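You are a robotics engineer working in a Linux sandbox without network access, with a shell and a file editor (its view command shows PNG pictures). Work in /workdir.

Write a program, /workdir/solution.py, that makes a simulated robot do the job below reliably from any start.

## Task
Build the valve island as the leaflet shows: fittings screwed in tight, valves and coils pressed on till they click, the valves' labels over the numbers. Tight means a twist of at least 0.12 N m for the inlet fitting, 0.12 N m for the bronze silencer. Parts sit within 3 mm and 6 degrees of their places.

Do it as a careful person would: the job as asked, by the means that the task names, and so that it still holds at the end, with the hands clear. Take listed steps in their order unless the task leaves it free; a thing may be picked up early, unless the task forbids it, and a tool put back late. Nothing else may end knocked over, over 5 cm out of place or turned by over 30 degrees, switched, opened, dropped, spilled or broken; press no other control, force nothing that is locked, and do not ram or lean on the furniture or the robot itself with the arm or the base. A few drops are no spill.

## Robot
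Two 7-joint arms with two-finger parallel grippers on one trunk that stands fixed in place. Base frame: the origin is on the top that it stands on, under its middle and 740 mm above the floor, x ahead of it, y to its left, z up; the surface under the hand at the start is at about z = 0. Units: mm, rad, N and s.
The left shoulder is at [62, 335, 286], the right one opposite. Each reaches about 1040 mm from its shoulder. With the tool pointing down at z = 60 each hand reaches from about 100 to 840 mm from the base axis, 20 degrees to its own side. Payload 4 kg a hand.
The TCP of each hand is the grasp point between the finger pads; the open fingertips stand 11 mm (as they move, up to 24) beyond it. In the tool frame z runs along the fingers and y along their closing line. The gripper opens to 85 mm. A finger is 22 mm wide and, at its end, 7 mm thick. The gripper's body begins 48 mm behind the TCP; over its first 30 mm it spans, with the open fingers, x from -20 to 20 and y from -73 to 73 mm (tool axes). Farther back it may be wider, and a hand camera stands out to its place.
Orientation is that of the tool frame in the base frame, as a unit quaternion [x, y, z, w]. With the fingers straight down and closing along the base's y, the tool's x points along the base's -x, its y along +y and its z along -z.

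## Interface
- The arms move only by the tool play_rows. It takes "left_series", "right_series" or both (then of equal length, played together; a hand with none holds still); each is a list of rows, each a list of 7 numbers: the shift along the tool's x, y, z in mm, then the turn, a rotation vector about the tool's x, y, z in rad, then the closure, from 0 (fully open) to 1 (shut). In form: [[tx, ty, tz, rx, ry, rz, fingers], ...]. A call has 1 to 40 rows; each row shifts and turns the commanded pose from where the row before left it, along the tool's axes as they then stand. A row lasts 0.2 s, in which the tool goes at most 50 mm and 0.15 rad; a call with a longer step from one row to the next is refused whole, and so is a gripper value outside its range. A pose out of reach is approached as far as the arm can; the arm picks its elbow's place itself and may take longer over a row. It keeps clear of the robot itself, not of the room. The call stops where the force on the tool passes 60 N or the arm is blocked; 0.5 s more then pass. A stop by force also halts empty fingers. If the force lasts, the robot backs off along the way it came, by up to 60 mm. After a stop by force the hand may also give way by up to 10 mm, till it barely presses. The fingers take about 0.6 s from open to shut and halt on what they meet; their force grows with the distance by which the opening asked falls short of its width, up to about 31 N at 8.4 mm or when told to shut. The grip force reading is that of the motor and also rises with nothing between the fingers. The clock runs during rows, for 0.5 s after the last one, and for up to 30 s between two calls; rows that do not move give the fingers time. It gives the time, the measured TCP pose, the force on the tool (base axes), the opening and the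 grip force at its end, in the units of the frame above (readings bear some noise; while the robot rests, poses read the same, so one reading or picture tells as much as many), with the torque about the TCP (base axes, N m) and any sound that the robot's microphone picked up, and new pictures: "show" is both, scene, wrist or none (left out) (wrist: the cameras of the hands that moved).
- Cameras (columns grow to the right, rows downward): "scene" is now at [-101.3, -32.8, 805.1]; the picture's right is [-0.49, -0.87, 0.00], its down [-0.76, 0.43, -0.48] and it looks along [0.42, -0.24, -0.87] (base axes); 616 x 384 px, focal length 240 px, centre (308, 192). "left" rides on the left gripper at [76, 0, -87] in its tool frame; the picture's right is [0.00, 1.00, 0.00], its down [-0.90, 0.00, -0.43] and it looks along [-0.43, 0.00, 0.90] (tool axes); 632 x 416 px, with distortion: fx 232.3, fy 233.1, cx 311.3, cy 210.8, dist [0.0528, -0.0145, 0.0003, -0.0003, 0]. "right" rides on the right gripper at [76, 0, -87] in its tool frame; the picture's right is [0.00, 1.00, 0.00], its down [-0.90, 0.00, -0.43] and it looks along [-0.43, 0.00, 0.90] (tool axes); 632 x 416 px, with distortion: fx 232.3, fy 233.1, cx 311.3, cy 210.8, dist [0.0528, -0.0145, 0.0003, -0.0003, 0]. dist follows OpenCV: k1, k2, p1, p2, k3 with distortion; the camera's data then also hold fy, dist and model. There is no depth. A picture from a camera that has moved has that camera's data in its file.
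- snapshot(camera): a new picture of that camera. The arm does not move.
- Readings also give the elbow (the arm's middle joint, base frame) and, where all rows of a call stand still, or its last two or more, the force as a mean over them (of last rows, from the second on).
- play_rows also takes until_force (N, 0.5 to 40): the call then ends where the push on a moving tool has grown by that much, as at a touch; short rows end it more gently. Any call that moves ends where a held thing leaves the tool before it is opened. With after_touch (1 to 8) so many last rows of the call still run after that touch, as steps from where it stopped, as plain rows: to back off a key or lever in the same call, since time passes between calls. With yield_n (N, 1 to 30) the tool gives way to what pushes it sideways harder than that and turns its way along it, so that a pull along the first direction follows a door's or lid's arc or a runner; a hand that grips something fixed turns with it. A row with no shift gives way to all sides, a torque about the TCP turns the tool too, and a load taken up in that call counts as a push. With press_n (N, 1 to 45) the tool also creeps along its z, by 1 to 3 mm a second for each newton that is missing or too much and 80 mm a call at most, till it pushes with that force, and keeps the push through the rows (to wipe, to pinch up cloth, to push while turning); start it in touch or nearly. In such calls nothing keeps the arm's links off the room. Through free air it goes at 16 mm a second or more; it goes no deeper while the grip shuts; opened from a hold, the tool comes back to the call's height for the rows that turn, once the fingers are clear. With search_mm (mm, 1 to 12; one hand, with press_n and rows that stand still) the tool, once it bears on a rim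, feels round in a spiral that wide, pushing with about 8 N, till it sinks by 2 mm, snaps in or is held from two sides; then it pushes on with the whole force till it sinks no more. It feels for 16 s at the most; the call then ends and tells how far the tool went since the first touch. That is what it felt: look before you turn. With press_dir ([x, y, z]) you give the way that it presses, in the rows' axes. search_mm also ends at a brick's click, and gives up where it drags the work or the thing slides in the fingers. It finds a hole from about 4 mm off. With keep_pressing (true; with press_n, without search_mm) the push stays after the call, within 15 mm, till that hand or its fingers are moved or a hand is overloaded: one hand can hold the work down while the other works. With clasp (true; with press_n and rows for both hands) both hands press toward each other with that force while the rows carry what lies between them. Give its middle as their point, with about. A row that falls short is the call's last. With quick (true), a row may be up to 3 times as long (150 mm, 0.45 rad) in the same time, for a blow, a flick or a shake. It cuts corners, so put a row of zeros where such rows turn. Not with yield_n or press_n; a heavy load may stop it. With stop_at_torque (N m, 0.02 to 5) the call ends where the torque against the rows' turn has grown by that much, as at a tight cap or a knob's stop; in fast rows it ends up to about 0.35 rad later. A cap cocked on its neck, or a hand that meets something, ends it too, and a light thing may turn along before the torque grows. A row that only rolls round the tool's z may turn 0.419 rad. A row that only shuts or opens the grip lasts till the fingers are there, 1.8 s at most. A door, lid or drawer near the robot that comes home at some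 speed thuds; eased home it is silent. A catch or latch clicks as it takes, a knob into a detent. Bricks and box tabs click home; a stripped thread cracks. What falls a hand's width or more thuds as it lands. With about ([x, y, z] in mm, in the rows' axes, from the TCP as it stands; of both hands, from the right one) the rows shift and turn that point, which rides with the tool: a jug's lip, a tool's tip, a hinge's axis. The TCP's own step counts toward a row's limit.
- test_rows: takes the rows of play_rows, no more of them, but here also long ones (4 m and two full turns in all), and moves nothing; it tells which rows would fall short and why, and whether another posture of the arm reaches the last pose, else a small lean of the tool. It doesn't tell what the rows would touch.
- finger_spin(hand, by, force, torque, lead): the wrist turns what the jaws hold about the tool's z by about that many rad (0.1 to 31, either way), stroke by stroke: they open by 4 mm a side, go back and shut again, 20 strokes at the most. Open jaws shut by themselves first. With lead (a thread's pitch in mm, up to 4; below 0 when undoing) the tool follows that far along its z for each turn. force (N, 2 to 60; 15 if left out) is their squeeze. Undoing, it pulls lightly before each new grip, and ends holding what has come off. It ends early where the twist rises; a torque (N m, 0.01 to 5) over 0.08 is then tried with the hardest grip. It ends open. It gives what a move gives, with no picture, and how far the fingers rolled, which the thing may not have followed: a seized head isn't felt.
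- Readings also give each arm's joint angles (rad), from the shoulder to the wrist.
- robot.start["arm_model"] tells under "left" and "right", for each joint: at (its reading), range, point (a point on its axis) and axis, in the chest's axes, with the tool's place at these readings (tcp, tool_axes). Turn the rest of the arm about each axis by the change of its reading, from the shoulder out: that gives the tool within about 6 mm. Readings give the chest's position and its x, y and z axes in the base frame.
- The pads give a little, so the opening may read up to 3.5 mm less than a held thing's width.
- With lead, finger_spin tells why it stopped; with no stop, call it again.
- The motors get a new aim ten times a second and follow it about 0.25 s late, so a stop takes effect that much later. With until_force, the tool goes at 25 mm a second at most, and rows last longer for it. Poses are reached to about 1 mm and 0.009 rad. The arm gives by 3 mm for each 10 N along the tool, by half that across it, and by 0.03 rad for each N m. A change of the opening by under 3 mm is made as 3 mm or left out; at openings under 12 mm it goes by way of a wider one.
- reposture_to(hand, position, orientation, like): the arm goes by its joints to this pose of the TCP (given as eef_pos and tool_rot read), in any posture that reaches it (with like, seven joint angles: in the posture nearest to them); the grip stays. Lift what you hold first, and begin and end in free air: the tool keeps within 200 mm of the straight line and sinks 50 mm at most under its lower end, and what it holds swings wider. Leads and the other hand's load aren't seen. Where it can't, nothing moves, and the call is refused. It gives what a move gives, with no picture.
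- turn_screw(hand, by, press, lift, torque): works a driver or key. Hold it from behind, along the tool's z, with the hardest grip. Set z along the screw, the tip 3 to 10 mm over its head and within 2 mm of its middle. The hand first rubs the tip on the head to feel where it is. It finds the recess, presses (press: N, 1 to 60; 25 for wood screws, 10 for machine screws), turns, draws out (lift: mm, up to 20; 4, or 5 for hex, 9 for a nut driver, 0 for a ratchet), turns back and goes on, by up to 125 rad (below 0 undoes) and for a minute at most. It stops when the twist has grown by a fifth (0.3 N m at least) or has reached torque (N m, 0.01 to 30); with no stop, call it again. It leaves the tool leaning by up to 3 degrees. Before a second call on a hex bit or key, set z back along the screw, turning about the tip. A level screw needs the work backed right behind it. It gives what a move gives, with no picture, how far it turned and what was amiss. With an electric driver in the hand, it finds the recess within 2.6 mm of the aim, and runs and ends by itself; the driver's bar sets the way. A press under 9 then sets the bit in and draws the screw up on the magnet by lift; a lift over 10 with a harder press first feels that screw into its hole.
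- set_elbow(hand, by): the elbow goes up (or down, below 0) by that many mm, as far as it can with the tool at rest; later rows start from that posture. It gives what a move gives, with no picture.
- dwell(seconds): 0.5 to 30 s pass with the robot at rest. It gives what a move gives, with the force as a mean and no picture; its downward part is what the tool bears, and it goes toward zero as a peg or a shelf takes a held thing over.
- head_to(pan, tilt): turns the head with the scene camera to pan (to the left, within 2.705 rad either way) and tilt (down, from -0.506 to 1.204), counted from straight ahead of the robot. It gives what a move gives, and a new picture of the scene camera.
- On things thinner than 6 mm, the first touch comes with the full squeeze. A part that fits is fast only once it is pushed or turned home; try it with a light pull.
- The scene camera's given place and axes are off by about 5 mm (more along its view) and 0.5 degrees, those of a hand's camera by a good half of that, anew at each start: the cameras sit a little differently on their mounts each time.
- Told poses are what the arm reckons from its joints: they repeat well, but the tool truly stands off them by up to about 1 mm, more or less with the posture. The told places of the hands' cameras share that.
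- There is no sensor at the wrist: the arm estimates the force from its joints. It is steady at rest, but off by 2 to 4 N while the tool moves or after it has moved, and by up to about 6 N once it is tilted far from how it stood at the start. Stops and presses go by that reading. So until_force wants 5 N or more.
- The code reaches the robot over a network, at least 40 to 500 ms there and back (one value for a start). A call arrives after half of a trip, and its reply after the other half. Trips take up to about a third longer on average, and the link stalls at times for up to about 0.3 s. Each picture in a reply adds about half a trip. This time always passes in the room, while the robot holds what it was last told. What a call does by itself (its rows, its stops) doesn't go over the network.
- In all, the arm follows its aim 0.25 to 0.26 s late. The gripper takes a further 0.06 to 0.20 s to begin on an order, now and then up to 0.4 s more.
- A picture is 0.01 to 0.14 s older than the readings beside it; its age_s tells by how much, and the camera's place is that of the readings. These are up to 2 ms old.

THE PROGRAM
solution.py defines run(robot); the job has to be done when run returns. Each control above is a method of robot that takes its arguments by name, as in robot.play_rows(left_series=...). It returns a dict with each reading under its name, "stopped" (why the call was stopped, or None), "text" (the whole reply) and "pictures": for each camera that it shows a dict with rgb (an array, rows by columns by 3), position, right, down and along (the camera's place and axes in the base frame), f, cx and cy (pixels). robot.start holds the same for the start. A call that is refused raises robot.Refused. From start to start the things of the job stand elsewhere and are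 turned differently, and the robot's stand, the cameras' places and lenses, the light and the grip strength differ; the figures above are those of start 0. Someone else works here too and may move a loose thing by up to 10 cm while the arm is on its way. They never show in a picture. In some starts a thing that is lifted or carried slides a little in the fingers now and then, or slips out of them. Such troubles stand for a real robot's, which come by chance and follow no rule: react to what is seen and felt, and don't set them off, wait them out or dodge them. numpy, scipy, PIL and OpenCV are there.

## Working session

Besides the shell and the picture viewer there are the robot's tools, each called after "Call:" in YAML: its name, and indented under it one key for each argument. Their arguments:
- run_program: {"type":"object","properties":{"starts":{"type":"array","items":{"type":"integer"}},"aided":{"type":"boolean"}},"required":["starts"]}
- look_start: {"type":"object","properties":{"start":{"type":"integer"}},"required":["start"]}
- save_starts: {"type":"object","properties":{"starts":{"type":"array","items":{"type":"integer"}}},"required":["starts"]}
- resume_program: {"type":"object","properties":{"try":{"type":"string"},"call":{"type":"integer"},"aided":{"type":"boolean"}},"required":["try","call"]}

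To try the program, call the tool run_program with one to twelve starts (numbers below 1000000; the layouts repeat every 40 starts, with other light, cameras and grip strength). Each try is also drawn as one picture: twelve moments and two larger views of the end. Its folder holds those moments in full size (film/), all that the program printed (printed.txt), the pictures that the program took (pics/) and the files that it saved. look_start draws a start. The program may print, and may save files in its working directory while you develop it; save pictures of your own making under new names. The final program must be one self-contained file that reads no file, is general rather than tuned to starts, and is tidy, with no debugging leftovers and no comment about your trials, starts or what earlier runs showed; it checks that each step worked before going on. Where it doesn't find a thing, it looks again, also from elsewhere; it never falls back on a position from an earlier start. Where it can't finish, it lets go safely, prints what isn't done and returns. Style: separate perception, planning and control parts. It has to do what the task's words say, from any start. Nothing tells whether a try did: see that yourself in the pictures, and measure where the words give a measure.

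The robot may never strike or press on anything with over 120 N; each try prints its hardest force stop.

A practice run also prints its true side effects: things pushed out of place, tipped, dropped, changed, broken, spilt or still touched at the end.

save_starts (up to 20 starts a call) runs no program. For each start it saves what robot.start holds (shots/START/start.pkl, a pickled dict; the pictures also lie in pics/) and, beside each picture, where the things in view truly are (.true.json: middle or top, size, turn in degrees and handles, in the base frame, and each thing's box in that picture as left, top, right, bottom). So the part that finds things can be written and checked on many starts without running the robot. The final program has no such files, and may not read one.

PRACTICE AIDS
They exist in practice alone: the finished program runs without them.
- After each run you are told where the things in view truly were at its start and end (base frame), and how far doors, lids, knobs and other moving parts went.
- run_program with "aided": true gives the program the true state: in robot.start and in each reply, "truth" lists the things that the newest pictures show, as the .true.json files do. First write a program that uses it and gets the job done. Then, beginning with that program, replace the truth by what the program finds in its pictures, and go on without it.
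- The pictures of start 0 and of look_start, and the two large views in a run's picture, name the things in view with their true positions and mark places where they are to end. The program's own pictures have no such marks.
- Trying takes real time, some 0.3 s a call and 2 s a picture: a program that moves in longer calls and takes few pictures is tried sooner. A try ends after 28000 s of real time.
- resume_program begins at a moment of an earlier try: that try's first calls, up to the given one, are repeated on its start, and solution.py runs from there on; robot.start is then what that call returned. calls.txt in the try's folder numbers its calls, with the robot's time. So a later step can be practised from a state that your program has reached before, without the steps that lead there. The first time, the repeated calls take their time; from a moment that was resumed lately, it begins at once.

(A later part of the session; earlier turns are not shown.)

```bash
cd /workdir; cat dev/p4*.py
```

```text
# --- The bench as it is known ---------------------------------------------------------

CELL, MAP_CORNER, MAP_SIZE = 10.0, np.array([-400.0, -1100.0]), (140, 220)
CELLS = np.dstack([(np.indices(MAP_SIZE).transpose(1, 2, 0) + 0.5) * CELL + MAP_CORNER, np.zeros(MAP_SIZE)])
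LEVELS, TALL = (25, 50, 80, 120, 170, 230), 290.0
SHARP = 1.75


def map_values(heights, points):
    """What a map of the bench, of any fineness, holds under these points."""
    cell = np.float32(CELL * MAP_SIZE[0] / len(heights))
    rows, columns = (np.clip((points[..., k] - MAP_CORNER[k]) / cell, 0, heights.shape[k] - 1).astype(int)
                     for k in (0, 1))
    return heights[rows, columns]


def draw_heights(heights, things):
    """Raises a map of the bench to the tops of these things."""
    cell = CELL * MAP_SIZE[0] / len(heights)
    pieces = [carry(T, np.vstack([solid.low, solid.high])) for shape, T in things for solid in shape.solids]
    drawn = np.zeros_like(heights)
    for corners in sorted(pieces, key=lambda corners: corners[:, 2].max()):
        outline = np.int32(16 * ((corners[:, :2] - MAP_CORNER) / cell - 0.5))[:, ::-1]
        cv2.fillConvexPoly(drawn, cv2.convexHull(outline.copy()), float(corners[:, 2].max()), shift=4)
    return np.maximum(heights, drawn)


def widened(heights, cells):
    return cv2.dilate(heights, cv2.getStructuringElement(cv2.MORPH_ELLIPSE, (2 * cells + 1,) * 2))


def footprint(things, cells):
    """The cells under these things and within so many cells of them."""
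    return widened(draw_heights(np.zeros(MAP_SIZE, np.float32), things), cells) > 0


def patches(mask, cells):
    """The parts of a map that are at least so many cells across."""
    core = cv2.erode(np.uint8(mask), np.ones((cells, cells)), anchor=(0, 0))
    return cv2.dilate(core, np.ones((cells, cells)), anchor=(cells - 1, cells - 1)) > 0


def around(place, reach):
    return np.linalg.norm((CELLS - place)[..., :2], axis=-1) < reach


def shaded(heights, eye, points):
    """Whether anything in a map of heights may stand between the eye and each point."""
    shares = np.linspace(0, 1, 40)[:, None, None] * min(1, TALL / eye[2])
    way = points + shares * (eye - points)
    return (way[..., 2] < map_values(heights, way)).any(0)


class Part:
    """A part as last seen. label is the evidence that its pose has the label at the right end."""

    def __init__(self, seen):
        self.kind, self.pose, self.scale, self.merit = seen.kind, seen.pose, seen.scale, seen.merit
        self.label = 0.0 if self.kind.stems else np.inf
        self.seat, self.hand, self.grasp = None, None, None
        self.failures, self.label_looks = Counter(), 0

    @property
    def middle(self):
        return carry(self.pose, self.kind.shape.middle)

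    def read_label(self, view):
        """Adds what the picture tells of a valve's ends; returns whether the pose had to be turned round."""
        if self.kind.stems:
            evidence = label_evidence if len(self.kind.stems) == 2 else stem_evidence
            self.label = min(self.label, 1.5) + evidence(view, self.kind, self.pose)
        if self.label >= 0:
            return False
        self.pose, self.label = self.pose @ turn(Z, np.pi), -self.label
        return True

    def overlaps(self, kind, T):
        corners = carry(inverse(self.pose) @ T, np.vstack([kind.shape.skin, kind.shape.middle]))
        return np.mean(self.kind.shape.depth(corners) < 1.0) > 0.1


class Bench:
    """The manifold, the rack and the parts, and maps of the rest.

    For each cell, ceiling is how high anything there may stand, bare whether the mat showed
    there at the last look, seen whether any look is still good, and sharpness that look's mm per pixel.
    """

    def __init__(self, robot_body):
        self.robot_body = robot_body
        self.manifold, self.rack, self.parts = None, None, []
        self.ceiling = np.float32(TALL * (CELLS[..., 0] > 0))
        self.bare, self.seen = np.zeros(MAP_SIZE, bool), CELLS[..., 0] < 0
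        self.sharpness = np.full(MAP_SIZE, np.inf)

    def fixtures(self):
        return [(shape, T) for shape, T in ((MANIFOLD, self.manifold), (RACK, self.rack)) if T is not None]

    def things(self, without=None):
        return self.fixtures() + [(part.kind.shape, part.pose) for part in self.parts if part is not without]

    def loose(self, kind=None):
        return [part for part in self.parts if not (part.seat or part.hand) and kind in (None, part.kind)]

    def unsure(self):
        return [part for part in self.loose() if part.merit < 0.25]

    def held(self):
        return next((part for part in self.parts if part.hand), None)

    def missing(self):
        return list(NEEDED - Counter(part.kind for part in self.parts))

    def is_filled(self, seat):
        return any(part.seat is seat for part in self.parts)

    def rack_places(self):
        """Where a fitting stands in each hole of the rack."""
        return [] if self.rack is None else [self.rack @ shift(*hole, RACK_TOP - THREAD) for hole in RACK_HOLES]

    def clutter(self):
        """The heights of the big things that have no part in the job."""
        rest = np.where(footprint(self.things() + self.robot_body, 1), np.float32(0), self.ceiling)
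        levels = [np.float32(level * patches(rest >= level, 6)) for level in (*LEVELS, TALL)]
        return np.minimum(rest, widened(np.max(levels, 0), 2))

    def searched_area(self):
        """Where loose parts may lie: round the manifold, on the mat or not seen yet."""
        mat = cv2.morphologyEx(np.uint8(self.bare), cv2.MORPH_CLOSE, np.ones((9, 9))) > 0
        near = (np.abs(carry(inverse(self.manifold), CELLS)[..., :2]) < (480, 620)).all(-1)
        return near & (mat & (self.clutter() == 0) | ~self.seen) & ~footprint(self.robot_body, 1)

    def strays(self):
        """Where something small lies that is not yet known."""
        if self.manifold is None:
            return np.zeros(MAP_SIZE, bool)
        unknown = (self.ceiling > 0) & self.searched_area() & ~footprint(self.things() + self.robot_body, 2)
        return patches(unknown, 2)

    def sighted_strays(self):
        return self.strays() & self.seen

    def unexplained(self):
        return self.strays() | patches(self.searched_area() & ~self.seen, 2)

    def obstacles(self):
        """The heights of all that is not a known thing."""
        return np.maximum(self.clutter(), np.minimum(self.ceiling, 50) * self.strays())

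    def carve(self, view):
        """Updates the maps. Where the mat shows behind a point, nothing stands as high as that point."""
        clear, covered = (change(view.paints["mat"], np.ones((3, 3))) for change in (cv2.erode, cv2.dilate))

        def shown(points):
            steep = unit(view.eye - points)[..., 2] > 0.25
            steep[steep] = view.shows(view.on_bench(points[steep]))
            return steep

        showing, pixels = shown(CELLS), view.project(CELLS)
        bare = showing & (sample(clear, pixels) > 0.6)
        new = showing & self.bare & (sample(covered, pixels) < 0.15) & (view.scale(CELLS) < 4)
        new[new] = ~shaded(widened(self.clutter(), 1), view.eye, CELLS[new])
        self.bare, self.seen = (self.bare | bare) & ~new, self.seen | showing
        self.ceiling[new], self.ceiling[bare] = TALL, 0
        for level in LEVELS:
            higher = self.ceiling > level
            points = CELLS[higher] + level * Z
            free = (sample(clear, view.project(points)) > 0.6) & shown(points)
            self.ceiling[higher] = np.where(free, level, self.ceiling[higher])

    def absorb(self, view):
        """Learns from a hand's picture; returns the loose parts that it bears out."""
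        view.things = self.things()
        if self.rack is None:
            self.find_rack(view)
        confirmed, doubted = self.recheck(view)
        view.things = self.fixtures() + [(part.kind.shape, part.pose) for part in self.parts if part not in doubted]
        self.carve(view)
        confirmed += self.discover(view, doubted)
        view.things = self.things()
        for part in confirmed:
            part.read_label(view)
        near = (view.scale(CELLS) < SHARP) & view.frames(CELLS, 20)
        near[near] = view.shows(CELLS[near])
        self.sharpness[near] = np.minimum(self.sharpness[near], view.scale(CELLS[near]))
        return confirmed

    def find_rack(self, view):
        rough, score = find_block(view, RACK, view.eye, 300)
        if score > 0.7 and view.scale(rough[:3, 3]) < SHARP:
            T, support = fit_block(view, RACK, rough)
            self.rack = T if support > 0.52 else None

    def recheck(self, view):
        """Sorts the loose parts that should show into those that do and those in doubt."""
        confirmed, doubted = [], []
        for part in self.loose():
            if view.scale(part.middle) > SHARP or not view.frames(part.middle, 12):
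                continue
            seen = Sighting(view, part.kind, part.pose)
            better = seen.scale < 1.1 * part.scale
            if seen.share > 0.5 and (better or not seen.credible):
                seen = sight(view, part.kind, part.pose)
            if seen.credible and better:
                seen = polished(view, seen) if seen.merit < 0.45 else seen
                part.pose, part.scale, part.merit = seen.pose, seen.scale, seen.merit
            if seen.credible:
                confirmed.append(part)
            elif seen.share > 0.7 and seen.paint < 0.3:
                self.forget(part)
            elif seen.share > 0.7:
                doubted.append(part)
        return confirmed, doubted

    def forget(self, part):
        """Drops a part that is no longer where it was; the bench round it wants a new look."""
        self.parts = [other for other in self.parts if other is not part]
        region = around(part.middle, 150) & self.searched_area()
        self.sharpness[region], self.seen[region] = np.inf, False

    def lift(self, part):
        """Notes that the place where a part lay is free."""
        self.ceiling[footprint([(part.kind.shape, part.pose)], 2) & (self.clutter() == 0)] = 0

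    def discover(self, view, doubted):
        """Looks for the parts that are missing or unsure, and drops the entries that they replace."""
        unsure = doubted + self.unsure()
        known = [part for part in self.parts if part not in unsure and not part.hand]
        kinds = [kind for kind in NEEDED if kind in self.missing() + [part.kind for part in unsure]]
        if not kinds:
            return []
        view.things = self.fixtures() + [(part.kind.shape, part.pose) for part in self.parts if part not in unsure]
        taken = draw_heights(np.zeros(np.multiply(MAP_SIZE, 2), np.float32),
                             self.fixtures() + [(part.kind.shape, part.pose) for part in known])
        grid = ground(view.eye, 360, 3, 14)
        allowed = ((view.scale(grid) < SHARP) & (map_values(taken, grid) == 0)
                   & map_values(self.searched_area(), grid))
        allowed[allowed] = view.shows(grid[allowed]) & ~shaded(self.clutter(), view.eye, grid[allowed])
        pixels = view.project(grid)
        sightings = [best_sighting(view, kind, seed) for kind in kinds
                     for seed in seeds(view, kind, grid, pixels, allowed)[:NEEDED[kind] + 2]]
        sightings += [sight(view, kind, place) for kind, place in product(kinds, self.rack_places())
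                      if kind.family == "fitting" and view.scale(place[:3, 3]) < SHARP and view.frames(place[:3, 3])]
        found = []
        for seen in sorted((seen for seen in sightings if seen and seen.convincing), key=lambda seen: -seen.merit):
            rivals = [part for part in self.parts if not part.hand and part.overlaps(seen.kind, seen.pose)
                      or part.kind is seen.kind and NEEDED[seen.kind] == 1]
            if all(part in doubted or part in unsure and part.merit < seen.merit for part in rivals):
                found.append(Part(seen))
                found[-1].failures = sum((part.failures for part in rivals), Counter())
                self.parts = [part for part in self.parts if part not in rivals] + found[-1:]
        return found


def locate_seat(view, bench, shape):
    """The pose of the manifold or the rack as this picture has it, so that the hand's own errors cancel."""
    T = bench.manifold if shape is MANIFOLD else bench.rack
    pieces = [(view, shape, np.eye(4))]
    pieces += [(view, part.kind.shape, part.seat.place) for part in bench.parts
               if shape is MANIFOLD and part.seat and part.kind.family == "valve"]
    return refine(pieces, lambda values: T @ twist((*values[:2], 0, 0, 0, values[2])),
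                  (1.5, 1.5, 0.005), (4, 3, 2, 1.5))


def locate_in_hand(view, kind, tool, held):
    """Where a part is in the tool's frame now, if it has slid or tipped between the pads from where it was held.

    One picture tells little of its distance and its tilt, so a shift is put down to a slide
    along the fingers, and a slight tilt is left out.
    """
    middle = carry(held, kind.shape.middle)

    def slid(values):
        return shift(*middle) @ twist(values) @ shift(*-middle) @ held

    def fitted(start):
        spread = (2.5, 0.3, 2.5, 0.01, 0.06, 0.01)
        return Sighting(view, kind, refine([(view, kind.shape, np.eye(4))], lambda values: tool @ slid(start + values),
                                           spread, (6, 4, 3, 2, 1.5, 1.2)))

    seen = fitted(np.zeros(6))
    if seen.edge < 0.55:
        other = best_of(fitted(np.array([x, 0, z, 0, tip * DEG, 0]))
                        for x, z, tip in product((-5, 0, 5), (0, 5), (-10, 0, 10)))
        seen = other if other.merit > 1.15 * seen.merit else seen
    moved = inverse(tool) @ seen.pose @ inverse(held)
    offset, tip = carry(moved, middle) - middle, rotation_between(np.eye(4), moved)[1]
    across = unit(np.cross(middle - HAND_CAMERA[:3, 3], Y))
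    likely = across * (1, 0, 5)
    offset = likely * (offset @ across) / (likely @ across)
    return slid((*offset, 0, tip if abs(tip) > 5 * DEG else 0, 0))
```

```bash
cd /workdir; cat dev/p5*.py
```

```text
# ======================================================================================
# Planning
# ======================================================================================

# --- Grasps ---------------------------------------------------------------------------

Grasp = namedtuple("Grasp", "tool width gap toll fits")
"""The tool's pose in a part's frame and the part's width there.

gap is how much wider the fingers come in, toll how much the grasp is shunned,
and fits whether the part can be fitted from it.
"""

HOVER = 65.0
STEEPEST = np.cos(66 * DEG)
WIDE_GAP, NARROW_GAP = 16, 7
HEXAGON_GRIP = THREAD + 3


def pinches(frame, leans, span, depth, width, toll=0.0, fitting=()):
    """Grasps that close along the frame's y on what reaches over a span of its z.

    The hand leans from z towards x, with its camera on either side. The pads stay within
    the span and go no further than depth beyond the axis. From the fitting leans the part can be fitted.
    """
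    grasps = []
    for lean, camera in product(leans, (1, -1)):
        sine, cosine = np.sin(lean * DEG), np.cos(lean * DEG)
        approach = -X * sine - Z * cosine
        height = span[0] + 11 * abs(sine) if lean <= 90 else span[1] - 11 * sine
        tip = X * np.sign(lean) * min(11 * abs(cosine) - depth, 0) + Z * height
        tool = frame @ aim(approach, camera * np.cross(Y, -approach), tip - approach * finger_reach(width))
        grasps.append(Grasp(tool, width, WIDE_GAP, toll + (lean / 30) ** 2 * (lean in fitting), lean in fitting))
    return grasps


def valve_grasps(stems):
    """By the sides of its body, by a stem, and from its top to its base."""
    grasps = [grasp for lean in (0, 15, -15, 30, -30)
              for grasp in pinches(np.eye(4), [lean], (15 - abs(lean) / 5, None), 11, 20, fitting=[lean])]
    for x, side in product(stems, (1, -1)):
        frame, span = shift(x) @ turn(Z, side * 90 * DEG), (VALVE_TOP + 1.5, None)
        grasps += pinches(frame, (25, 35, 45, 55, 65), span, 8, 9) + pinches(frame, (0, 78, 90), span, 8, 9, 0.5)
    for x, side in product((0, -15, -30) if len(stems) == 1 else (0,), (1, -1)):
        frame = shift(x, 0, VALVE_TOP / 2) @ turn(X, side * 90 * DEG)
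        grasps += pinches(frame, (0, 25, -25, 45, -45), (-7, None), 11, 26, abs(x) / 30)
    return grasps


def coil_grasps():
    """From any side as it stands, and across its axis as it lies."""
    grasps = [grasp for roll, lean in product(range(0, 360, 30), (0, 15, 30, 45)) if lean or roll < 180
              for grasp in pinches(turn(Z, roll * DEG), [lean], (7 - lean / 12, None), 11, 22, fitting=(0, 15, 30))]
    return grasps + pinches(np.eye(4), (55, 65, 90, 125, 145), (2, COIL_HEIGHT - 2), 9, 22, 0.5)


def fitting_grasps(head):
    """By the hexagon, and for want of room by the head, by the thread or from end to end."""
    length, head_width = head.high[0, 2], round(2 * head.low[0, 0])
    grasps = [grasp for roll, lean in product(range(0, 360, 30), (0, 15, 30)) if lean or roll < 180
              for grasp in pinches(turn(Z, roll * DEG), [lean], (HEXAGON_GRIP - lean / 15, None), 11, 23, fitting=(0,))]
    grasps += pinches(np.eye(4), (35, 45, 55, 65, 90, 125, 145), (THREAD + 1.5, 30), 9, 23)
    grasps += pinches(np.eye(4), (45, 65, 90), (22, None), 6, head_width, 1.5)
    grasps += pinches(np.eye(4), (92, 115, 135), (None, THREAD - 1), 8, 12, 2.5)
    ends = aim(X, Y, length / 2 * Z)
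    return grasps + pinches(ends, (0, 15, -15, 30, -30, 45, -45), (-6, None), 11, round(length), 1.5)


@lru_cache(maxsize=None)
def grasps_of(kind):
    """The plain grasps, and for cramped places the same narrower, shallower or to one side."""
    plain = {"valve": lambda: valve_grasps(kind.stems), "coil": coil_grasps,
             "fitting": lambda: fitting_grasps(kind.shape.solids[-1])}[kind.family]()
    shifts = [(0, 0), (0, 5)] if kind.family == "valve" else [(0, 0), (6, 0), (-6, 0)]
    return plain + [Grasp(grasp.tool @ shift(aside, 0, -back), grasp.width, NARROW_GAP,
                          grasp.toll + 2 + (abs(aside) + back) / 6, False)
                    for grasp, (aside, back) in product(plain, shifts)]


def grasp_frame(kind, T):
    """A part's pose without the roll that makes no odds: a round part lies with its x axis up."""
    if kind.family == "valve":
        return T
    return aim(T[:3, 2], Z if rest_of(T) == "lying" else X, T[:3, 3])


def regrasped(part, tool):
    """A held part's grasp as it has come out. A part that has tipped much cannot be fitted from it."""
    held, limit = inverse(part.pose) @ tool, 15 if part.kind.family == "fitting" else 40
    return part.grasp._replace(tool=held, fits=part.grasp.fits and -held[2, 2] > np.cos(limit * DEG))


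# --- Free room ------------------------------------------------------------------------

def surface(solids, spacing):
    points = [point for solid in solids for point, _, _ in solid.skin(spacing)]
    points += [a + share * (b - a) for solid in solids for a, b, *_ in solid.edges()
               for share in (0, *middles(np.linalg.norm(b - a), spacing), 1)]
    return np.unique(np.round(np.array(points) / 2), axis=0).astype(np.float32) * 2


@lru_cache(maxsize=None)
def hand_points(opening, spacing=25):
    """Points over the hand's surface, closer together on the fingertips."""
    tips = fingers(opening, [(11, (0, 7), (0, 12))])
    corners = np.vstack([ring for solid in tips for ring in (solid.low, solid.high)])
    return np.vstack([surface(hand_solids(opening) + CAMERA_BODY, spacing), surface(tips, spacing / 2), corners])


@lru_cache(maxsize=None)
def grasping_points(width, gap):
    """Points over the room that the hand takes as it comes in along its axis and shuts."""
    hand, shut = hand_points(width + gap, 12), hand_points(width, 12)
    return np.vstack([shut[shut[:, 2] > 10]] + [hand - back * Z for back in (0, HOVER / 2, HOVER)])


@lru_cache(maxsize=None)
def part_points(kind):
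    return surface(kind.shape.solids, 12)


def load_points(kind, grasp):
    """Points over the hand and the part that it holds."""
    return np.vstack([hand_points(grasp.width), carry(inverse(grasp.tool), part_points(kind))])


Route = namedtuple("Route", "rise postures drop")
"""Straight up by rise, from posture to posture by the joints, and straight down by drop."""

STANCES = [(swivel, wrist) for wrist in (1, -1) for swivel in (0, 0.35, -0.35, 0.7, -0.7)]
MARGIN, LEAST_MARGIN, LOWEST_WAY = 15, 3, 60


def sweep(start, goal):
    """How far the joint that turns most has to turn."""
    return np.abs(goal - start).max(-1)


class Room:
    """The room over the bench as one arm finds it: what it can reach, and by which way."""

    def __init__(self, arm, obstacles, things):
        self.arm, self.floors = arm, {}
        fine = draw_heights(cv2.resize(obstacles, None, fx=5, fy=5, interpolation=cv2.INTER_NEAREST), things)
        self.exact, self.close = np.uint16(fine), np.uint16(widened(fine, 1))
        self.coarse = cv2.dilate(fine, np.ones((5, 5)))[2::5, 2::5].copy()
        self.for_links = widened(self.coarse, 5) + 55

    def fits(self, tool, points, barely=False):
        points = carry(tool, points)
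        return bool((points[:, 2] > map_values(self.exact if barely else self.close, points)).all())

    def low_links(self, joints):
        """For each posture, at how many points the links come too near to something."""
        axes = self.arm.forward(joints)[1]
        spans = [(axes[:, 1], axes[:, 3], (0.5, 0.65, 0.8)), (axes[:, 3], axes[:, 5], (0, 0.2, 0.4, 0.6, 0.8)),
                 (axes[:, 5], axes[:, 6], (0, 0.3, 0.6))]
        points = np.array([a + share * (b - a) for a, b, shares in spans for share in shares])
        return (points[..., 2] < map_values(self.for_links, points)).sum(0)

    def passes(self, start, goal, points, margin=MARGIN):
        """Whether hand, load and links keep clear between two postures, or steadily get clear."""
        if margin not in self.floors:
            self.floors[margin] = np.maximum(widened(self.coarse, margin // 10) + margin, LOWEST_WAY)
        joints = np.linspace(start, goal, 2 + int(np.abs(goal - start) @ (18, 18, 14, 14, 9, 9, 4)))
        tools = np.float32(self.arm.forward(joints)[0])
        points = np.float32(points) @ tools[:, :3, :3].swapaxes(1, 2) + tools[:, None, :3, 3]
        low = (points[..., 2] < map_values(self.floors[margin], points)).sum(1) + self.low_links(joints)
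        return not low[-1] and bool((np.diff(low) <= 0).all())

    def postures(self, moves):
        """For each short move (a few tool poses), the cost and the postures of its best stance."""
        count, length = moves.shape[:2]
        best, postures = np.full(count, np.inf), np.zeros((count, length, 7))
        for swivel, wrist in STANCES:
            toll = 0.8 * swivel ** 2 + 0.6 * (wrist < 0)
            open_ = np.flatnonzero(best > toll)
            joints = self.arm.backward(moves[open_].reshape(-1, 4, 4), swivel, wrist).reshape(-1, length, 7)
            slack = np.minimum(joints - self.arm.limits[:, 0], self.arm.limits[:, 1] - joints).min(1)
            bent = np.abs(joints[..., [3, 5]]).min(1)
            cost = toll + (np.maximum(1 - slack / 0.45, 0) ** 2).sum(1) * 2 + np.maximum(1 - bent / 0.45, 0).sum(1)
            sound = (slack > 0.025).all(1) & (np.ptp(joints, axis=1) < 0.9).all(1) & (bent[:, 0] > 0.2)
            better = sound & (cost < best[open_])
            best[open_[better]], postures[open_[better]] = cost[better], joints[better]
        return best, postures

    def lifts(self, joints):
        """The heights to which the tool can go straight up, each with its posture."""
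        heights = np.array([0, 40, 90, 160, 240, 330])
        tool = self.arm.forward(joints)[0][0]
        ways = self.arm.backward(np.array([raised(tool, height) for height in heights]),
                                 self.arm.swivel(joints), np.sign(joints[5]))
        ways = joints + ways - ways[0]
        sound = (sweep(ways[:-1], ways[1:]) < 0.8) & self.arm.allows(ways[1:], 0.02)
        return [(0, joints)] + list(zip(heights[1:], ways[1:]))[:np.cumprod(sound).sum()]

    def is_open(self, joints, points, barely):
        """Whether a posture can be come to from above."""
        return any(self.passes(high, high, points, LEAST_MARGIN if barely else MARGIN) for _, high in self.lifts(joints))

    def route(self, start, goal, points, margin=MARGIN):
        """The shortest and lowest way from one posture to another, by way of high ones if need be, or None."""
        firsts, lasts = self.lifts(start), self.lifts(goal)
        vias = [(0, np.r_[via[:6], (start[6] + goal[6]) / 2]) for via in self.arm.vias]
        heights, postures = map(np.array, zip(*firsts, *vias, *lasts))
        tolls = 0.004 * self.arm.forward(postures)[0][:, 2, 3] + 0.3 * (heights > 0)
        starts, ends = np.arange(len(firsts)), np.arange(len(postures))[-len(lasts):]

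        @lru_cache(maxsize=None)
        def passes(a, b):
            return self.passes(postures[a], postures[b], points, margin)

        tolls[starts] += [3 * (not passes(k, k)) for k in starts]
        costs = sweep(postures[:, None], postures) + 0.5 + tolls[:, None] + tolls
        costs[:, starts] = costs[ends] = costs[:, [k for k in ends if not passes(k, k)]] = np.inf
        for _ in range(200):
            totals, before, _ = dijkstra(costs, indices=starts, min_only=True, return_predecessors=True)
            way = [ends[totals[ends].argmin()]]
            if np.isinf(totals[way[0]]):
                break
            while before[way[0]] >= 0:
                way.insert(0, before[way[0]])
            blocked = [(a, b) for a, b in zip(way, way[1:]) if not passes(a, b)]
            if not blocked:
                return Route(heights[way[0]], postures[way], heights[way[-1]])
            for a, b in blocked:
                costs[a if passes(b, b) else slice(None), b] = np.inf
        return None


# --- What to do next ------------------------------------------------------------------

Trip = namedtuple("Trip", "hand tool posture points load")
"""Where a hand is to go, with points over all that it moves, and the part that it carries."""
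Stage = namedtuple("Stage", "seat places tolls")
"""The poses among which a part may be put next, each with a cost of its own."""
Offer = namedtuple("Offer", "cost hand grasp postures")
Transfer = namedtuple("Transfer", "cost hand grasp seat place pick_postures put_postures")

YAWS = [turn(Z, yaw * DEG) for yaw in range(0, 360, 30)]
SLIGHT_TILT = 3 * DEG


def near_moves(tools):
    """Each tool pose with the poses behind it and above it from which it is come to."""
    return np.stack([tools, tools @ shift(z=-HOVER), shift(z=HOVER) @ tools], 1)


def is_steep(tools):
    return -tools[..., 2, 2] > STEEPEST


def in_rack(place):
    return rest_of(place) == "upright" and 1 < place[2, 3] < RACK_TOP


class Planner:
    """Chooses hands, grasps, places and ways, for the bench and the arms as they stand.

    busy is the hand at work; the other one waits in its parked posture.
    """

    def __init__(self, arms, bench, joints, busy):
        self.arms, self.bench, self.joints, self.busy = arms, bench, joints, busy
        self.obstacles, self.rooms = bench.obstacles(), {}

    def after(self, hand, posture):
        """The planner for when that hand has come to that posture."""
        later = copy(self)
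        later.joints, later.busy = {**self.joints, hand: posture}, hand
        return later

    def room(self, hand, without=None):
        if (hand, without) not in self.rooms:
            other = next(name for name in HANDS if name != hand)
            posture = self.joints[other] if self.busy is None else self.arms[other].parked(self.joints[other])
            things = self.bench.things(without) + self.bench.robot_body + self.arms[other].outline(posture, 0)
            self.rooms[hand, without] = Room(self.arms[hand], self.obstacles, things)
        return self.rooms[hand, without]

    def effort(self, hand, postures):
        """The cost of getting to these postures, with that of a change of hands."""
        return 0.25 * sweep(self.joints[hand], postures) + 1.2 * (hand != self.busy)

    def route(self, trip, margin=MARGIN):
        return self.room(trip.hand, trip.load).route(self.joints[trip.hand], trip.posture, trip.points, margin)

    def parking(self, hand):
        posture = self.arms[hand].parked(self.joints[hand])
        return Trip(hand, self.arms[hand].forward(posture)[0][0], posture, hand_points(FULL_OPENING), None)

    def look(self, target, far, facing=None, shun=()):
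        """A trip that brings a camera about that far from the target, or None.

        It looks from the side that the target is facing, if given, and not from the sides to shun.
        """
        ray, tools, tolls = unit(HAND_CAMERA[:3, 2] - 0.17 * HAND_CAMERA[:3, 1]), [], []
        for yaw, lean, further in product(YAWS, (0, -20, 20, -35), (1, 1.2, 1.45)):
            T = yaw @ aim(-Z, X) @ turn(Y, lean * DEG)
            back = -T[:3, :3] @ ray
            if facing is None or back @ facing > 0.5:
                tools.append(shift(*(target + back * far * further - carry(T, HAND_CAMERA[:3, 3]))) @ T)
                tolls.append(abs(lean) / 40 + 5 * (further - 1) + 3 * sum(back @ side > 0.95 for side in shun))
        points, trials = hand_points(FULL_OPENING), []
        for hand in HANDS:
            costs, postures = self.room(hand).postures(np.array(tools)[:, None])
            costs += tolls + self.effort(hand, postures[:, 0])
            trials += [(costs[k], Trip(hand, tools[k], postures[k, 0], points, None))
                       for k in np.flatnonzero(np.isfinite(costs))]

        def sees(trip):
            room, eye = self.room(trip.hand), carry(trip.tool, HAND_CAMERA[:3, 3])
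            line = np.linspace(target + 45 * unit(eye - target), eye, 40)
            line = line[map_values(self.bench.seen, line)]
            return room.fits(np.eye(4), line) and room.passes(trip.posture, trip.posture, points)

        trips = (trip for _, trip in sorted(trials, key=lambda trial: trial[0]))
        return next(filter(self.route, islice(filter(sees, trips), 6)), None)

    def spots(self, part, away):
        """Well seen places on the bare mat with room for a part, and how cramped each is."""
        bench = self.bench
        taken = footprint(bench.things(part) + bench.robot_body, 0) | (self.obstacles > 0)
        free = bench.bare & bench.searched_area() & (bench.sharpness < SHARP) & ~taken & ~around(part.middle, away)
        room = cv2.distanceTransform(np.uint8(free), cv2.DIST_L2, 5) * CELL
        least, spots = part.kind.shape.radius + 12, []
        worth = np.minimum(room, least + 40) - 0.04 * np.linalg.norm(CELLS - bench.manifold[:3, 3], axis=-1)
        worth[room < least] = -np.inf
        while len(spots) < 20 and np.isfinite(worth.max()):
            cell = np.unravel_index(worth.argmax(), MAP_SIZE)
            spots.append((CELLS[cell], max(1 - (room[cell] - least) / 40, 0)))
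            worth[around(CELLS[cell], 90)] = -np.inf
        return spots

    def stages(self, part, seat, away=0):
        """The part's seat, if given, then the places where it may stand, then those where it may lie."""
        kind, bench, stages = part.kind, self.bench, []
        goal = bench.manifold @ seat.place if seat else part.pose
        if seat:
            places = [(goal @ yaw, 0.0) for yaw in YAWS[:1 if kind.family == "valve" else None]]
            if kind.family == "fitting":
                places += [(goal @ turn(side[:3, 0], SLIGHT_TILT) @ yaw, 3.0) for side, yaw in product(YAWS, YAWS[::3])]
            stages.append(Stage(seat, *map(np.array, zip(*places))))
        spots = self.spots(part, away)
        for rest in ("upright", "lying"):
            places = [(shift(*spot) @ yaw @ grasp_frame(kind, resting),
                       cramped + 0.002 * np.linalg.norm(spot - goal[:3, 3]))
                      for resting in kind.rests if rest_of(resting) == rest
                      for (spot, cramped), yaw in product(spots, YAWS)]
            if rest == "upright" and kind.family == "fitting":
                places += [(hole @ yaw, -3.0) for hole, yaw in product(bench.rack_places(), YAWS)]
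            if places:
                stages.append(Stage(None, *map(np.array, zip(*places))))
        return stages

    def admits(self, part, hand, grasp, place, postures, gap):
        """Whether hand and arm have room at a place of the part, with the fingers that much wider.

        On the manifold, the fingertips that hold a valve go into the gaps between the stations.
        """
        room, tool, barely = self.room(hand, part), place @ grasp.tool, grasp.gap == NARROW_GAP
        between = part.kind.family == "valve" and grasp.fits and abs(place[2, 3] - DECK) < 3
        return (room.fits(raised(tool, 14 * between), grasping_points(grasp.width, gap), barely)
                and not room.low_links(postures).any()
                and room.is_open(postures[1], hand_points(grasp.width + gap), barely))

    def is_vacant(self, part, place):
        """Whether no other loose part lies at a place, and the mat is bare if it is on the bench."""
        points = carry(place, part_points(part.kind))
        others = [other for other in self.bench.loose() if other is not part and distance(other.pose, place) < 130]
        return (all(other.kind.shape.depth(carry(inverse(other.pose), points)).min() > 4 for other in others)
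                and (points[:, 2].min() > 2.5 or map_values(self.bench.bare, points).all()))

    def offers(self, part, start, stage):
        """The best grasps by which a part can be taken from a pose and might be put at a stage."""
        frame, grasps, offers = grasp_frame(part.kind, start), grasps_of(part.kind), []
        tools = frame @ np.array([grasp.tool for grasp in grasps])
        ups = np.unique(stage.places[:, 2, :3].round(2), axis=0)
        steep = is_steep(tools) & (-ups @ frame[:3, :3].T @ tools[:, :3, 2].T > STEEPEST).any(0)
        chosen = [k for k in np.flatnonzero(steep) if grasps[k].fits or not stage.seat]
        grasps, tools = [grasps[k] for k in chosen], tools[chosen]
        for hand in HANDS if chosen else ():
            costs, postures = self.room(hand, part).postures(near_moves(tools))
            costs += self.effort(hand, postures[:, 1]) + 1.5 * (1 + tools[:, 2, 2])
            costs += [grasp.toll + 1.5 * part.failures[hand, id(grasp)] for grasp in grasps]
            sound = (Offer(costs[k], hand, grasps[k], postures[k]) for k in np.argsort(costs) if np.isfinite(costs[k])
                     and self.admits(part, hand, grasps[k], frame, postures[k], grasps[k].gap))
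            offers += islice(sound, 8 if stage.seat else 6)
        return offers

    def transfers(self, part, offers, stage):
        """The transfers to a stage for which there is reach and room, the cheapest first."""
        trials = []
        for cost, hand, grasp, here in offers:
            tools = stage.places @ grasp.tool
            steep = np.flatnonzero(is_steep(tools) & (grasp.fits or not stage.seat))
            costs, postures = self.room(hand, part).postures(near_moves(tools[steep]))
            costs += cost + stage.tolls[steep] + 0.25 * sweep(here[2], postures[:, 2]) + 1.5 * (1 + tools[steep, 2, 2])
            trials += [Transfer(total, hand, grasp, stage.seat, stage.places[k], here, there)
                       for total, k, there in zip(costs, steep, postures) if np.isfinite(total)]
        for transfer in sorted(trials, key=lambda trial: trial.cost)[:600]:
            if self.has_room(part, transfer):
                yield transfer

    def has_room(self, part, transfer):
        _, hand, grasp, _, place, _, postures = transfer
        return self.admits(part, hand, grasp, place, postures, NARROW_GAP) and self.is_vacant(part, place)

    def cheapest(self, part, offers, stages):
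        """The cheapest transfer to the last stage, counting the way on through the others, or None."""
        found, tried = [], []
        for transfer in self.transfers(part, offers, stages[-1]):
            cost, hand, grasp, _, place, here, there = transfer
            frame = grasp_frame(part.kind, place)
            if len(stages) > 1 and any(np.allclose(frame, other) for other in tried):
                continue
            tried.append(frame)
            if len(stages) > 1:
                later = self.after(hand, there[1])
                onward = later.cheapest(part, later.offers(part, place, stages[-2]), stages[:-1])
                cost += onward.cost if onward else np.inf
            if np.isfinite(cost) and self.room(hand, part).route(here[2], there[2], load_points(part.kind, grasp)):
                found.append(transfer._replace(cost=cost))
            if len(found) > 3 * (len(stages) == 2) or len(tried) > 24:
                break
        return min(found, key=lambda transfer: transfer.cost, default=None)

    def transfer(self, part, stages):
        """The transfer that brings a part to the earliest stage that it can, or None."""
        options = (self.cheapest(part, self.offers(part, part.pose, stages[k]), stages[:k + 1])
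                   for k in range(len(stages)))
        return next(filter(None, options), None)

    def delivery(self, part, stages):
        """Where a part in the hand goes: as far as can be, else anywhere; None if nowhere."""
        offers = [Offer(0.0, part.hand, part.grasp, np.tile(self.joints[part.hand], (3, 1)))]
        choices = [stages[:k + 1] for k in range(len(stages))] + [[stage] for stage in stages[1:]]
        return next(filter(None, (self.cheapest(part, offers, chosen) for chosen in choices)), None)

    def clearing(self, part):
        """A loose neighbour of a hemmed-in part, with stages further off and a transfer there."""
        neighbours = sorted((other for other in self.bench.loose() if other is not part),
                            key=lambda other: np.linalg.norm(other.middle - part.middle))
        for other in neighbours:
            if np.linalg.norm(other.middle - part.middle) < 130:
                for stage in self.stages(other, None, away=150):
                    transfer = self.transfer(other, [stage])
                    if transfer:
                        return other, [stage], transfer
        return None
```

```bash
cd /workdir; cat dev/p6*.py dev/z_debug.py
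```

```text
# ======================================================================================
# Control
# ======================================================================================

class Setback(Exception):
    """A step did not go as planned; the job goes on from what is then seen."""


class Refusal(Setback):
    """The robot refused a call and did not move."""


class Stuck(Exception):
    """The job cannot be finished."""


class Rig:
    """The robot's controls, with its newest readings and the poses last asked of its hands."""

    def __init__(self, robot):
        self.robot, self.state, self.sounds = robot, robot.start, []
        chest = pose(np.array(self.state["chest axes"]).T, self.state["chest position"])
        self.arms = {hand: Arm(self.state["arm_model"][hand], chest) for hand in HANDS}
        self.aims = {hand: self.tool(hand) for hand in HANDS}
        self.closures = dict.fromkeys(HANDS, 0.0)

    def tool(self, hand):
        return pose(Rotation.from_quat(self.state[hand + "_tool_rot"]).as_matrix(), self.state[hand + "_eef_pos"])

    def height(self, hand):
        return self.state[hand + "_eef_pos"][2]

    def joints(self, hand):
        return np.array(self.state[hand + "_joint angles"])

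    def width(self, hand):
        return float(np.clip(self.state[hand + "_width"], 0, FULL_OPENING))

    def clicked(self):
        return any(word in str(sound) for sound in self.sounds for word in ("snap", "click"))

    def call(self, control, **arguments):
        try:
            reply = getattr(self.robot, control)(**arguments)
        except self.robot.Refused as refusal:
            raise Refusal(f"{control} was refused: {refusal}") from None
        self.state = {**self.state, "stopped": None, **reply}
        self.sounds += [reply["heard"]] if "heard" in reply else []
        return reply

    def picture(self, camera):
        return self.call("snapshot", camera=camera)["pictures"][camera]

    def turn_head(self, pan):
        return self.call("head_to", pan=pan, tilt=self.state["head pan, tilt"][1])["pictures"]["scene"]

    def arrive(self, hand, goal):
        """Notes where the hand is now aimed; returns whether that is the goal."""
        tool = self.tool(hand)
        there = not self.state["stopped"] and distance(tool, goal) < 5 and angle_between(tool, goal) < 0.04
        self.aims[hand] = goal if there else tool
        return there

    def slide(self, hand, goal, step=40.0, **options):
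        """Moves the tool straight towards a pose, by that many mm a row; returns whether it got there."""
        start = self.aims[hand]
        count = int(max(distance(start, goal) / step, angle_between(start, goal) / 0.12)) + 1
        way = [blend(start, goal, k / count) for k in range(count + 1)]
        rows = [[*(inverse(a) @ b)[:3, 3].tolist(), *rotation_between(a, b).tolist(), self.closures[hand]]
                for a, b in zip(way, way[1:])]
        for first in range(0, count, 40):
            self.call("play_rows", **{hand + "_series": rows[first:first + 40]}, **options)
            if not self.arrive(hand, way[min(first + 40, count)]):
                return False
        return True

    def glide(self, hand, goal, step=40.0):
        """Moves the tool straight to a pose, with a second go if it fell short and nothing stopped it."""
        if not (self.slide(hand, goal, step) or not self.state["stopped"] and self.slide(hand, goal, step)):
            raise Setback(f"the {hand} hand fell short: {self.state['stopped'] or 'out of reach'}")

    def feel(self, hand, goal):
        """Moves gently towards a pose until the hand bears on something; returns how far it fell short."""
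        for _ in range(4):
            before = self.tool(hand)
            if self.slide(hand, goal, 4, until_force=7) or distance(self.tool(hand), before) < 1.5:
                break
        return distance(self.tool(hand), goal)

    def stay(self, hand, count=1, **options):
        return self.call("play_rows", **{hand + "_series": [[0.0] * 6 + [self.closures[hand]]] * count}, **options)

    def grip(self, hand, opening):
        closure = 1 - min(opening / FULL_OPENING, 1.0)
        if closure != self.closures[hand]:
            self.closures[hand] = closure
            self.stay(hand)

    def swing(self, hand, start, goal, tool=None):
        """Goes from posture to posture by the joints, in halves where the robot won't go in one."""
        tools = self.arms[hand].forward(np.linspace(start, goal, 13))[0]
        way = tools[:, :3, 3]
        stray = np.linalg.norm(way - np.linspace(way[0], way[-1], 13), axis=1).max()
        if stray < 130 and way[:, 2].min() > min(way[0, 2], way[-1, 2]) - 25:
            try:
                return self.reposture(hand, goal, tools[-1] if tool is None else tool)
            except Refusal:
                if sweep(start, goal) < 1:
                    raise
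        self.swing(hand, start, (start + goal) / 2)
        self.swing(hand, (start + goal) / 2, goal, tool)

    def reposture(self, hand, goal, tool):
        self.call("reposture_to", hand=hand, position=tool[:3, 3].tolist(),
                  orientation=Rotation.from_matrix(tool[:3, :3]).as_quat().tolist(), like=goal.tolist())
        if not self.arrive(hand, tool) or np.abs(self.joints(hand) - goal)[[3, 5]].max() > 0.5:
            raise Setback(f"the {hand} arm did not reach its posture: {self.state['stopped']}")

    def follow(self, hand, route, tool):
        """Takes a hand along a route that ends at that tool pose."""
        rise, postures, drop = route
        if rise:
            self.glide(hand, raised(self.aims[hand], rise))
        for k in range(1, len(postures)):
            self.swing(hand, postures[k - 1], postures[k], raised(tool, drop) if k == len(postures) - 1 else None)
        if drop:
            self.glide(hand, tool)

    def press(self, hand, force, search=None):
        """Pushes straight down and eases off, feeling round for the hole if a search width is given."""
        down = (-self.aims[hand][2, :3]).tolist()
        if search:
            self.stay(hand, 6, press_n=force, press_dir=down, search_mm=search)
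        else:
            self.stay(hand, 6, press_n=force, press_dir=down)
            self.stay(hand, 5, press_n=3, press_dir=down)
        self.aims[hand] = self.tool(hand)

    def spin(self, hand, torque, lead):
        """Screws the held thing in and ends open; returns whether it came to that torque."""
        reply = self.call("finger_spin", hand=hand, by=31, force=25, torque=torque, lead=lead)
        self.aims[hand], self.closures[hand] = self.tool(hand), 1 - self.width(hand) / FULL_OPENING
        return "torque asked for" in (reply["stopped"] or "")




# ---- development only ----
import pickle, time, os
np.set_printoptions(precision=1,suppress=True,linewidth=200)
_START=int(os.getcwd().split('start')[-1]) if 'start' in os.getcwd() else 0
_LOG=open('log.txt','w',buffering=1); _N=[0]; _JOB=[None]; _print=print
def log(*a): _print(*a,file=_LOG)
def print(*a):
    log('>>',*a)
    if str(a[0]).startswith(('Gave','The valve island')): _print(' '.join(map(str,a))[:110])
def _pp(T): return '%s z%s x%.0f'%(T[:3,3],np.round(T[:3,2],2).tolist(),bearing(T[:3,0])/DEG)
_call=Rig.call
def call(self,control,**k):
    h=k.get('hand') or k.get('camera') or ('left' if 'left_series' in k else 'right')
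    try: r=_call(self,control,**k)
    except Refusal as e:
        log('  REFUSED',h,str(e)[:200],self.state[h+'_eef_pos'],self.joints(h).round(2).tolist(),np.round(k.get('position',0)).tolist(),np.round(k.get('like',0),2).tolist()); raise
    _N[0]+=1
    ex={a:b for a,b in r.items() if not a.startswith(('right joints','left joints','left_','right_','chest','head','time','text','stopped','pictures','truth','hardest','stops so'))}
    opt={a:b for a,b in k.items() if a in('until_force','press_n','search_mm','torque')}
    if control not in('snapshot','head_to') and h in HANDS: log(' ',_N[0],'%.0f'%r['time'],control[:4],h[0],np.array(r[h+'_eef_pos']),'w',r[h+'_width'],'F',r[h+'_contact_force'],*([opt] if opt else []),*([r['stopped'][:130]] if r['stopped'] else []),*([ex] if ex else []),*([r[h+'_joint angles'][6]] if control=='finger_spin' else []))
    return r
Rig.call=call
def _dump(b): return dict(manifold=b.manifold,rack=b.rack,ceiling=b.ceiling.astype(np.uint16),bare=b.bare,seen=b.seen,sharp=b.sharpness.astype(np.float16),
        parts=[(p.kind.name,p.pose,p.seat and p.seat.name,p.hand,p.label,p.scale) for p in b.parts],merits=[p.merit for p in b.parts],grasp=b.held() and tuple(b.held().grasp))
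_hv=Scout.hand_view
def hand_view(self,hand):
    v,tool=_hv(self,hand); st=self.rig.state; pic=dict(st['pictures'][hand]); pic['rgb']=cv2.imencode('.png',np.ascontiguousarray(pic['rgb'][...,:3]))[1]
    pickle.dump(dict(pic=pic,hand=hand,tool=tool,camera=v.camera,mat=v.known_mat,width=self.rig.width(hand),joints={h:self.rig.joints(h) for h in HANDS},truth=st.get('truth'),**_dump(self.bench)),open('v%04d.pkl'%_N[0],'wb'))
    log(' ',_N[0],'view',hand[0],v.eye,'cpu %.0f'%time.process_time())
    return v,tool
Scout.hand_view=hand_view
def _wrap(cls,name,before=None,after=None):
    f=getattr(cls,name)
    def g(*a,**k):
        if before: before(*a,**k)
        r=f(*a,**k)
        if after: after(r,*a,**k)
        return r
    setattr(cls,name,g)
_wrap(Fitter,'take',lambda j,p,t: log('TAKE',p.kind.name,_pp(p.pose),t.hand,'tool',_pp(grasp_frame(p.kind,p.pose)@t.grasp.tool),'w',t.grasp.width,t.grasp.gap,'->','seat' if t.seat else rest_of(t.place),t.place[:3,3],'label %.1f'%p.label,'cpu %.0f'%time.process_time()))
_wrap(Fitter,'put',lambda j,p,pl,s: log('PUT',p.kind.name,_pp(pl),'tool',_pp(pl@p.grasp.tool),s and s.name))
_wrap(Bench,'discover',after=lambda r,b,v,d: (r or d) and log('    found',[(p.kind.name,rest_of(p.pose)[0],p.middle[:2].round().tolist(),round(float(p.merit),2)) for p in r],'doubted',[(p.kind.name,p.middle[:2].round().tolist()) for p in d]))
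_wrap(Bench,'forget',lambda b,p: log('    forget',p.kind.name,p.middle))
_wrap(Fitter,'exact_place',after=lambda r,j,v,t: log('    place off',r[:3,3]-t.place[:3,3]))
_wrap(Scout,'survey',after=lambda r,s: (pickle.dump(_dump(s.bench),open('bench.pkl','wb')),log('SURVEY missing',[k.name for k in s.bench.missing()],'rack',s.bench.rack is not None,'t',s.rig.state['time'])))
_lih=locate_in_hand
def locate_in_hand(view,kind,tool,held):
    T=_lih(view,kind,tool,held); D=T@inverse(held); s=Sighting(view,kind,tool@T)
    log('    in hand',carry(D,(0,0,12))-(0,0,12),rotation_between(np.eye(4),D)/DEG,'paint %.2f edge %.2f share %.2f'%(s.paint,s.edge,s.share)); return T
_wrap(Job,'__init__',after=lambda r,j,robot: _JOB.__setitem__(0,j))
_run=run
def run(robot):
    try: _run(robot)
    finally: log('END cpu %.0f'%time.process_time())
if _START//1000==1: SEATS[:]=[SEATS[k] for k in (3,4,9,10,11)]
if _START//1000==2: SEATS[:]=[SEATS[k] for k in (1,)]
if _START//1000==3: SEATS[:]=SEATS[3:]
if _START//1000==4: SEATS[:]=[]
```

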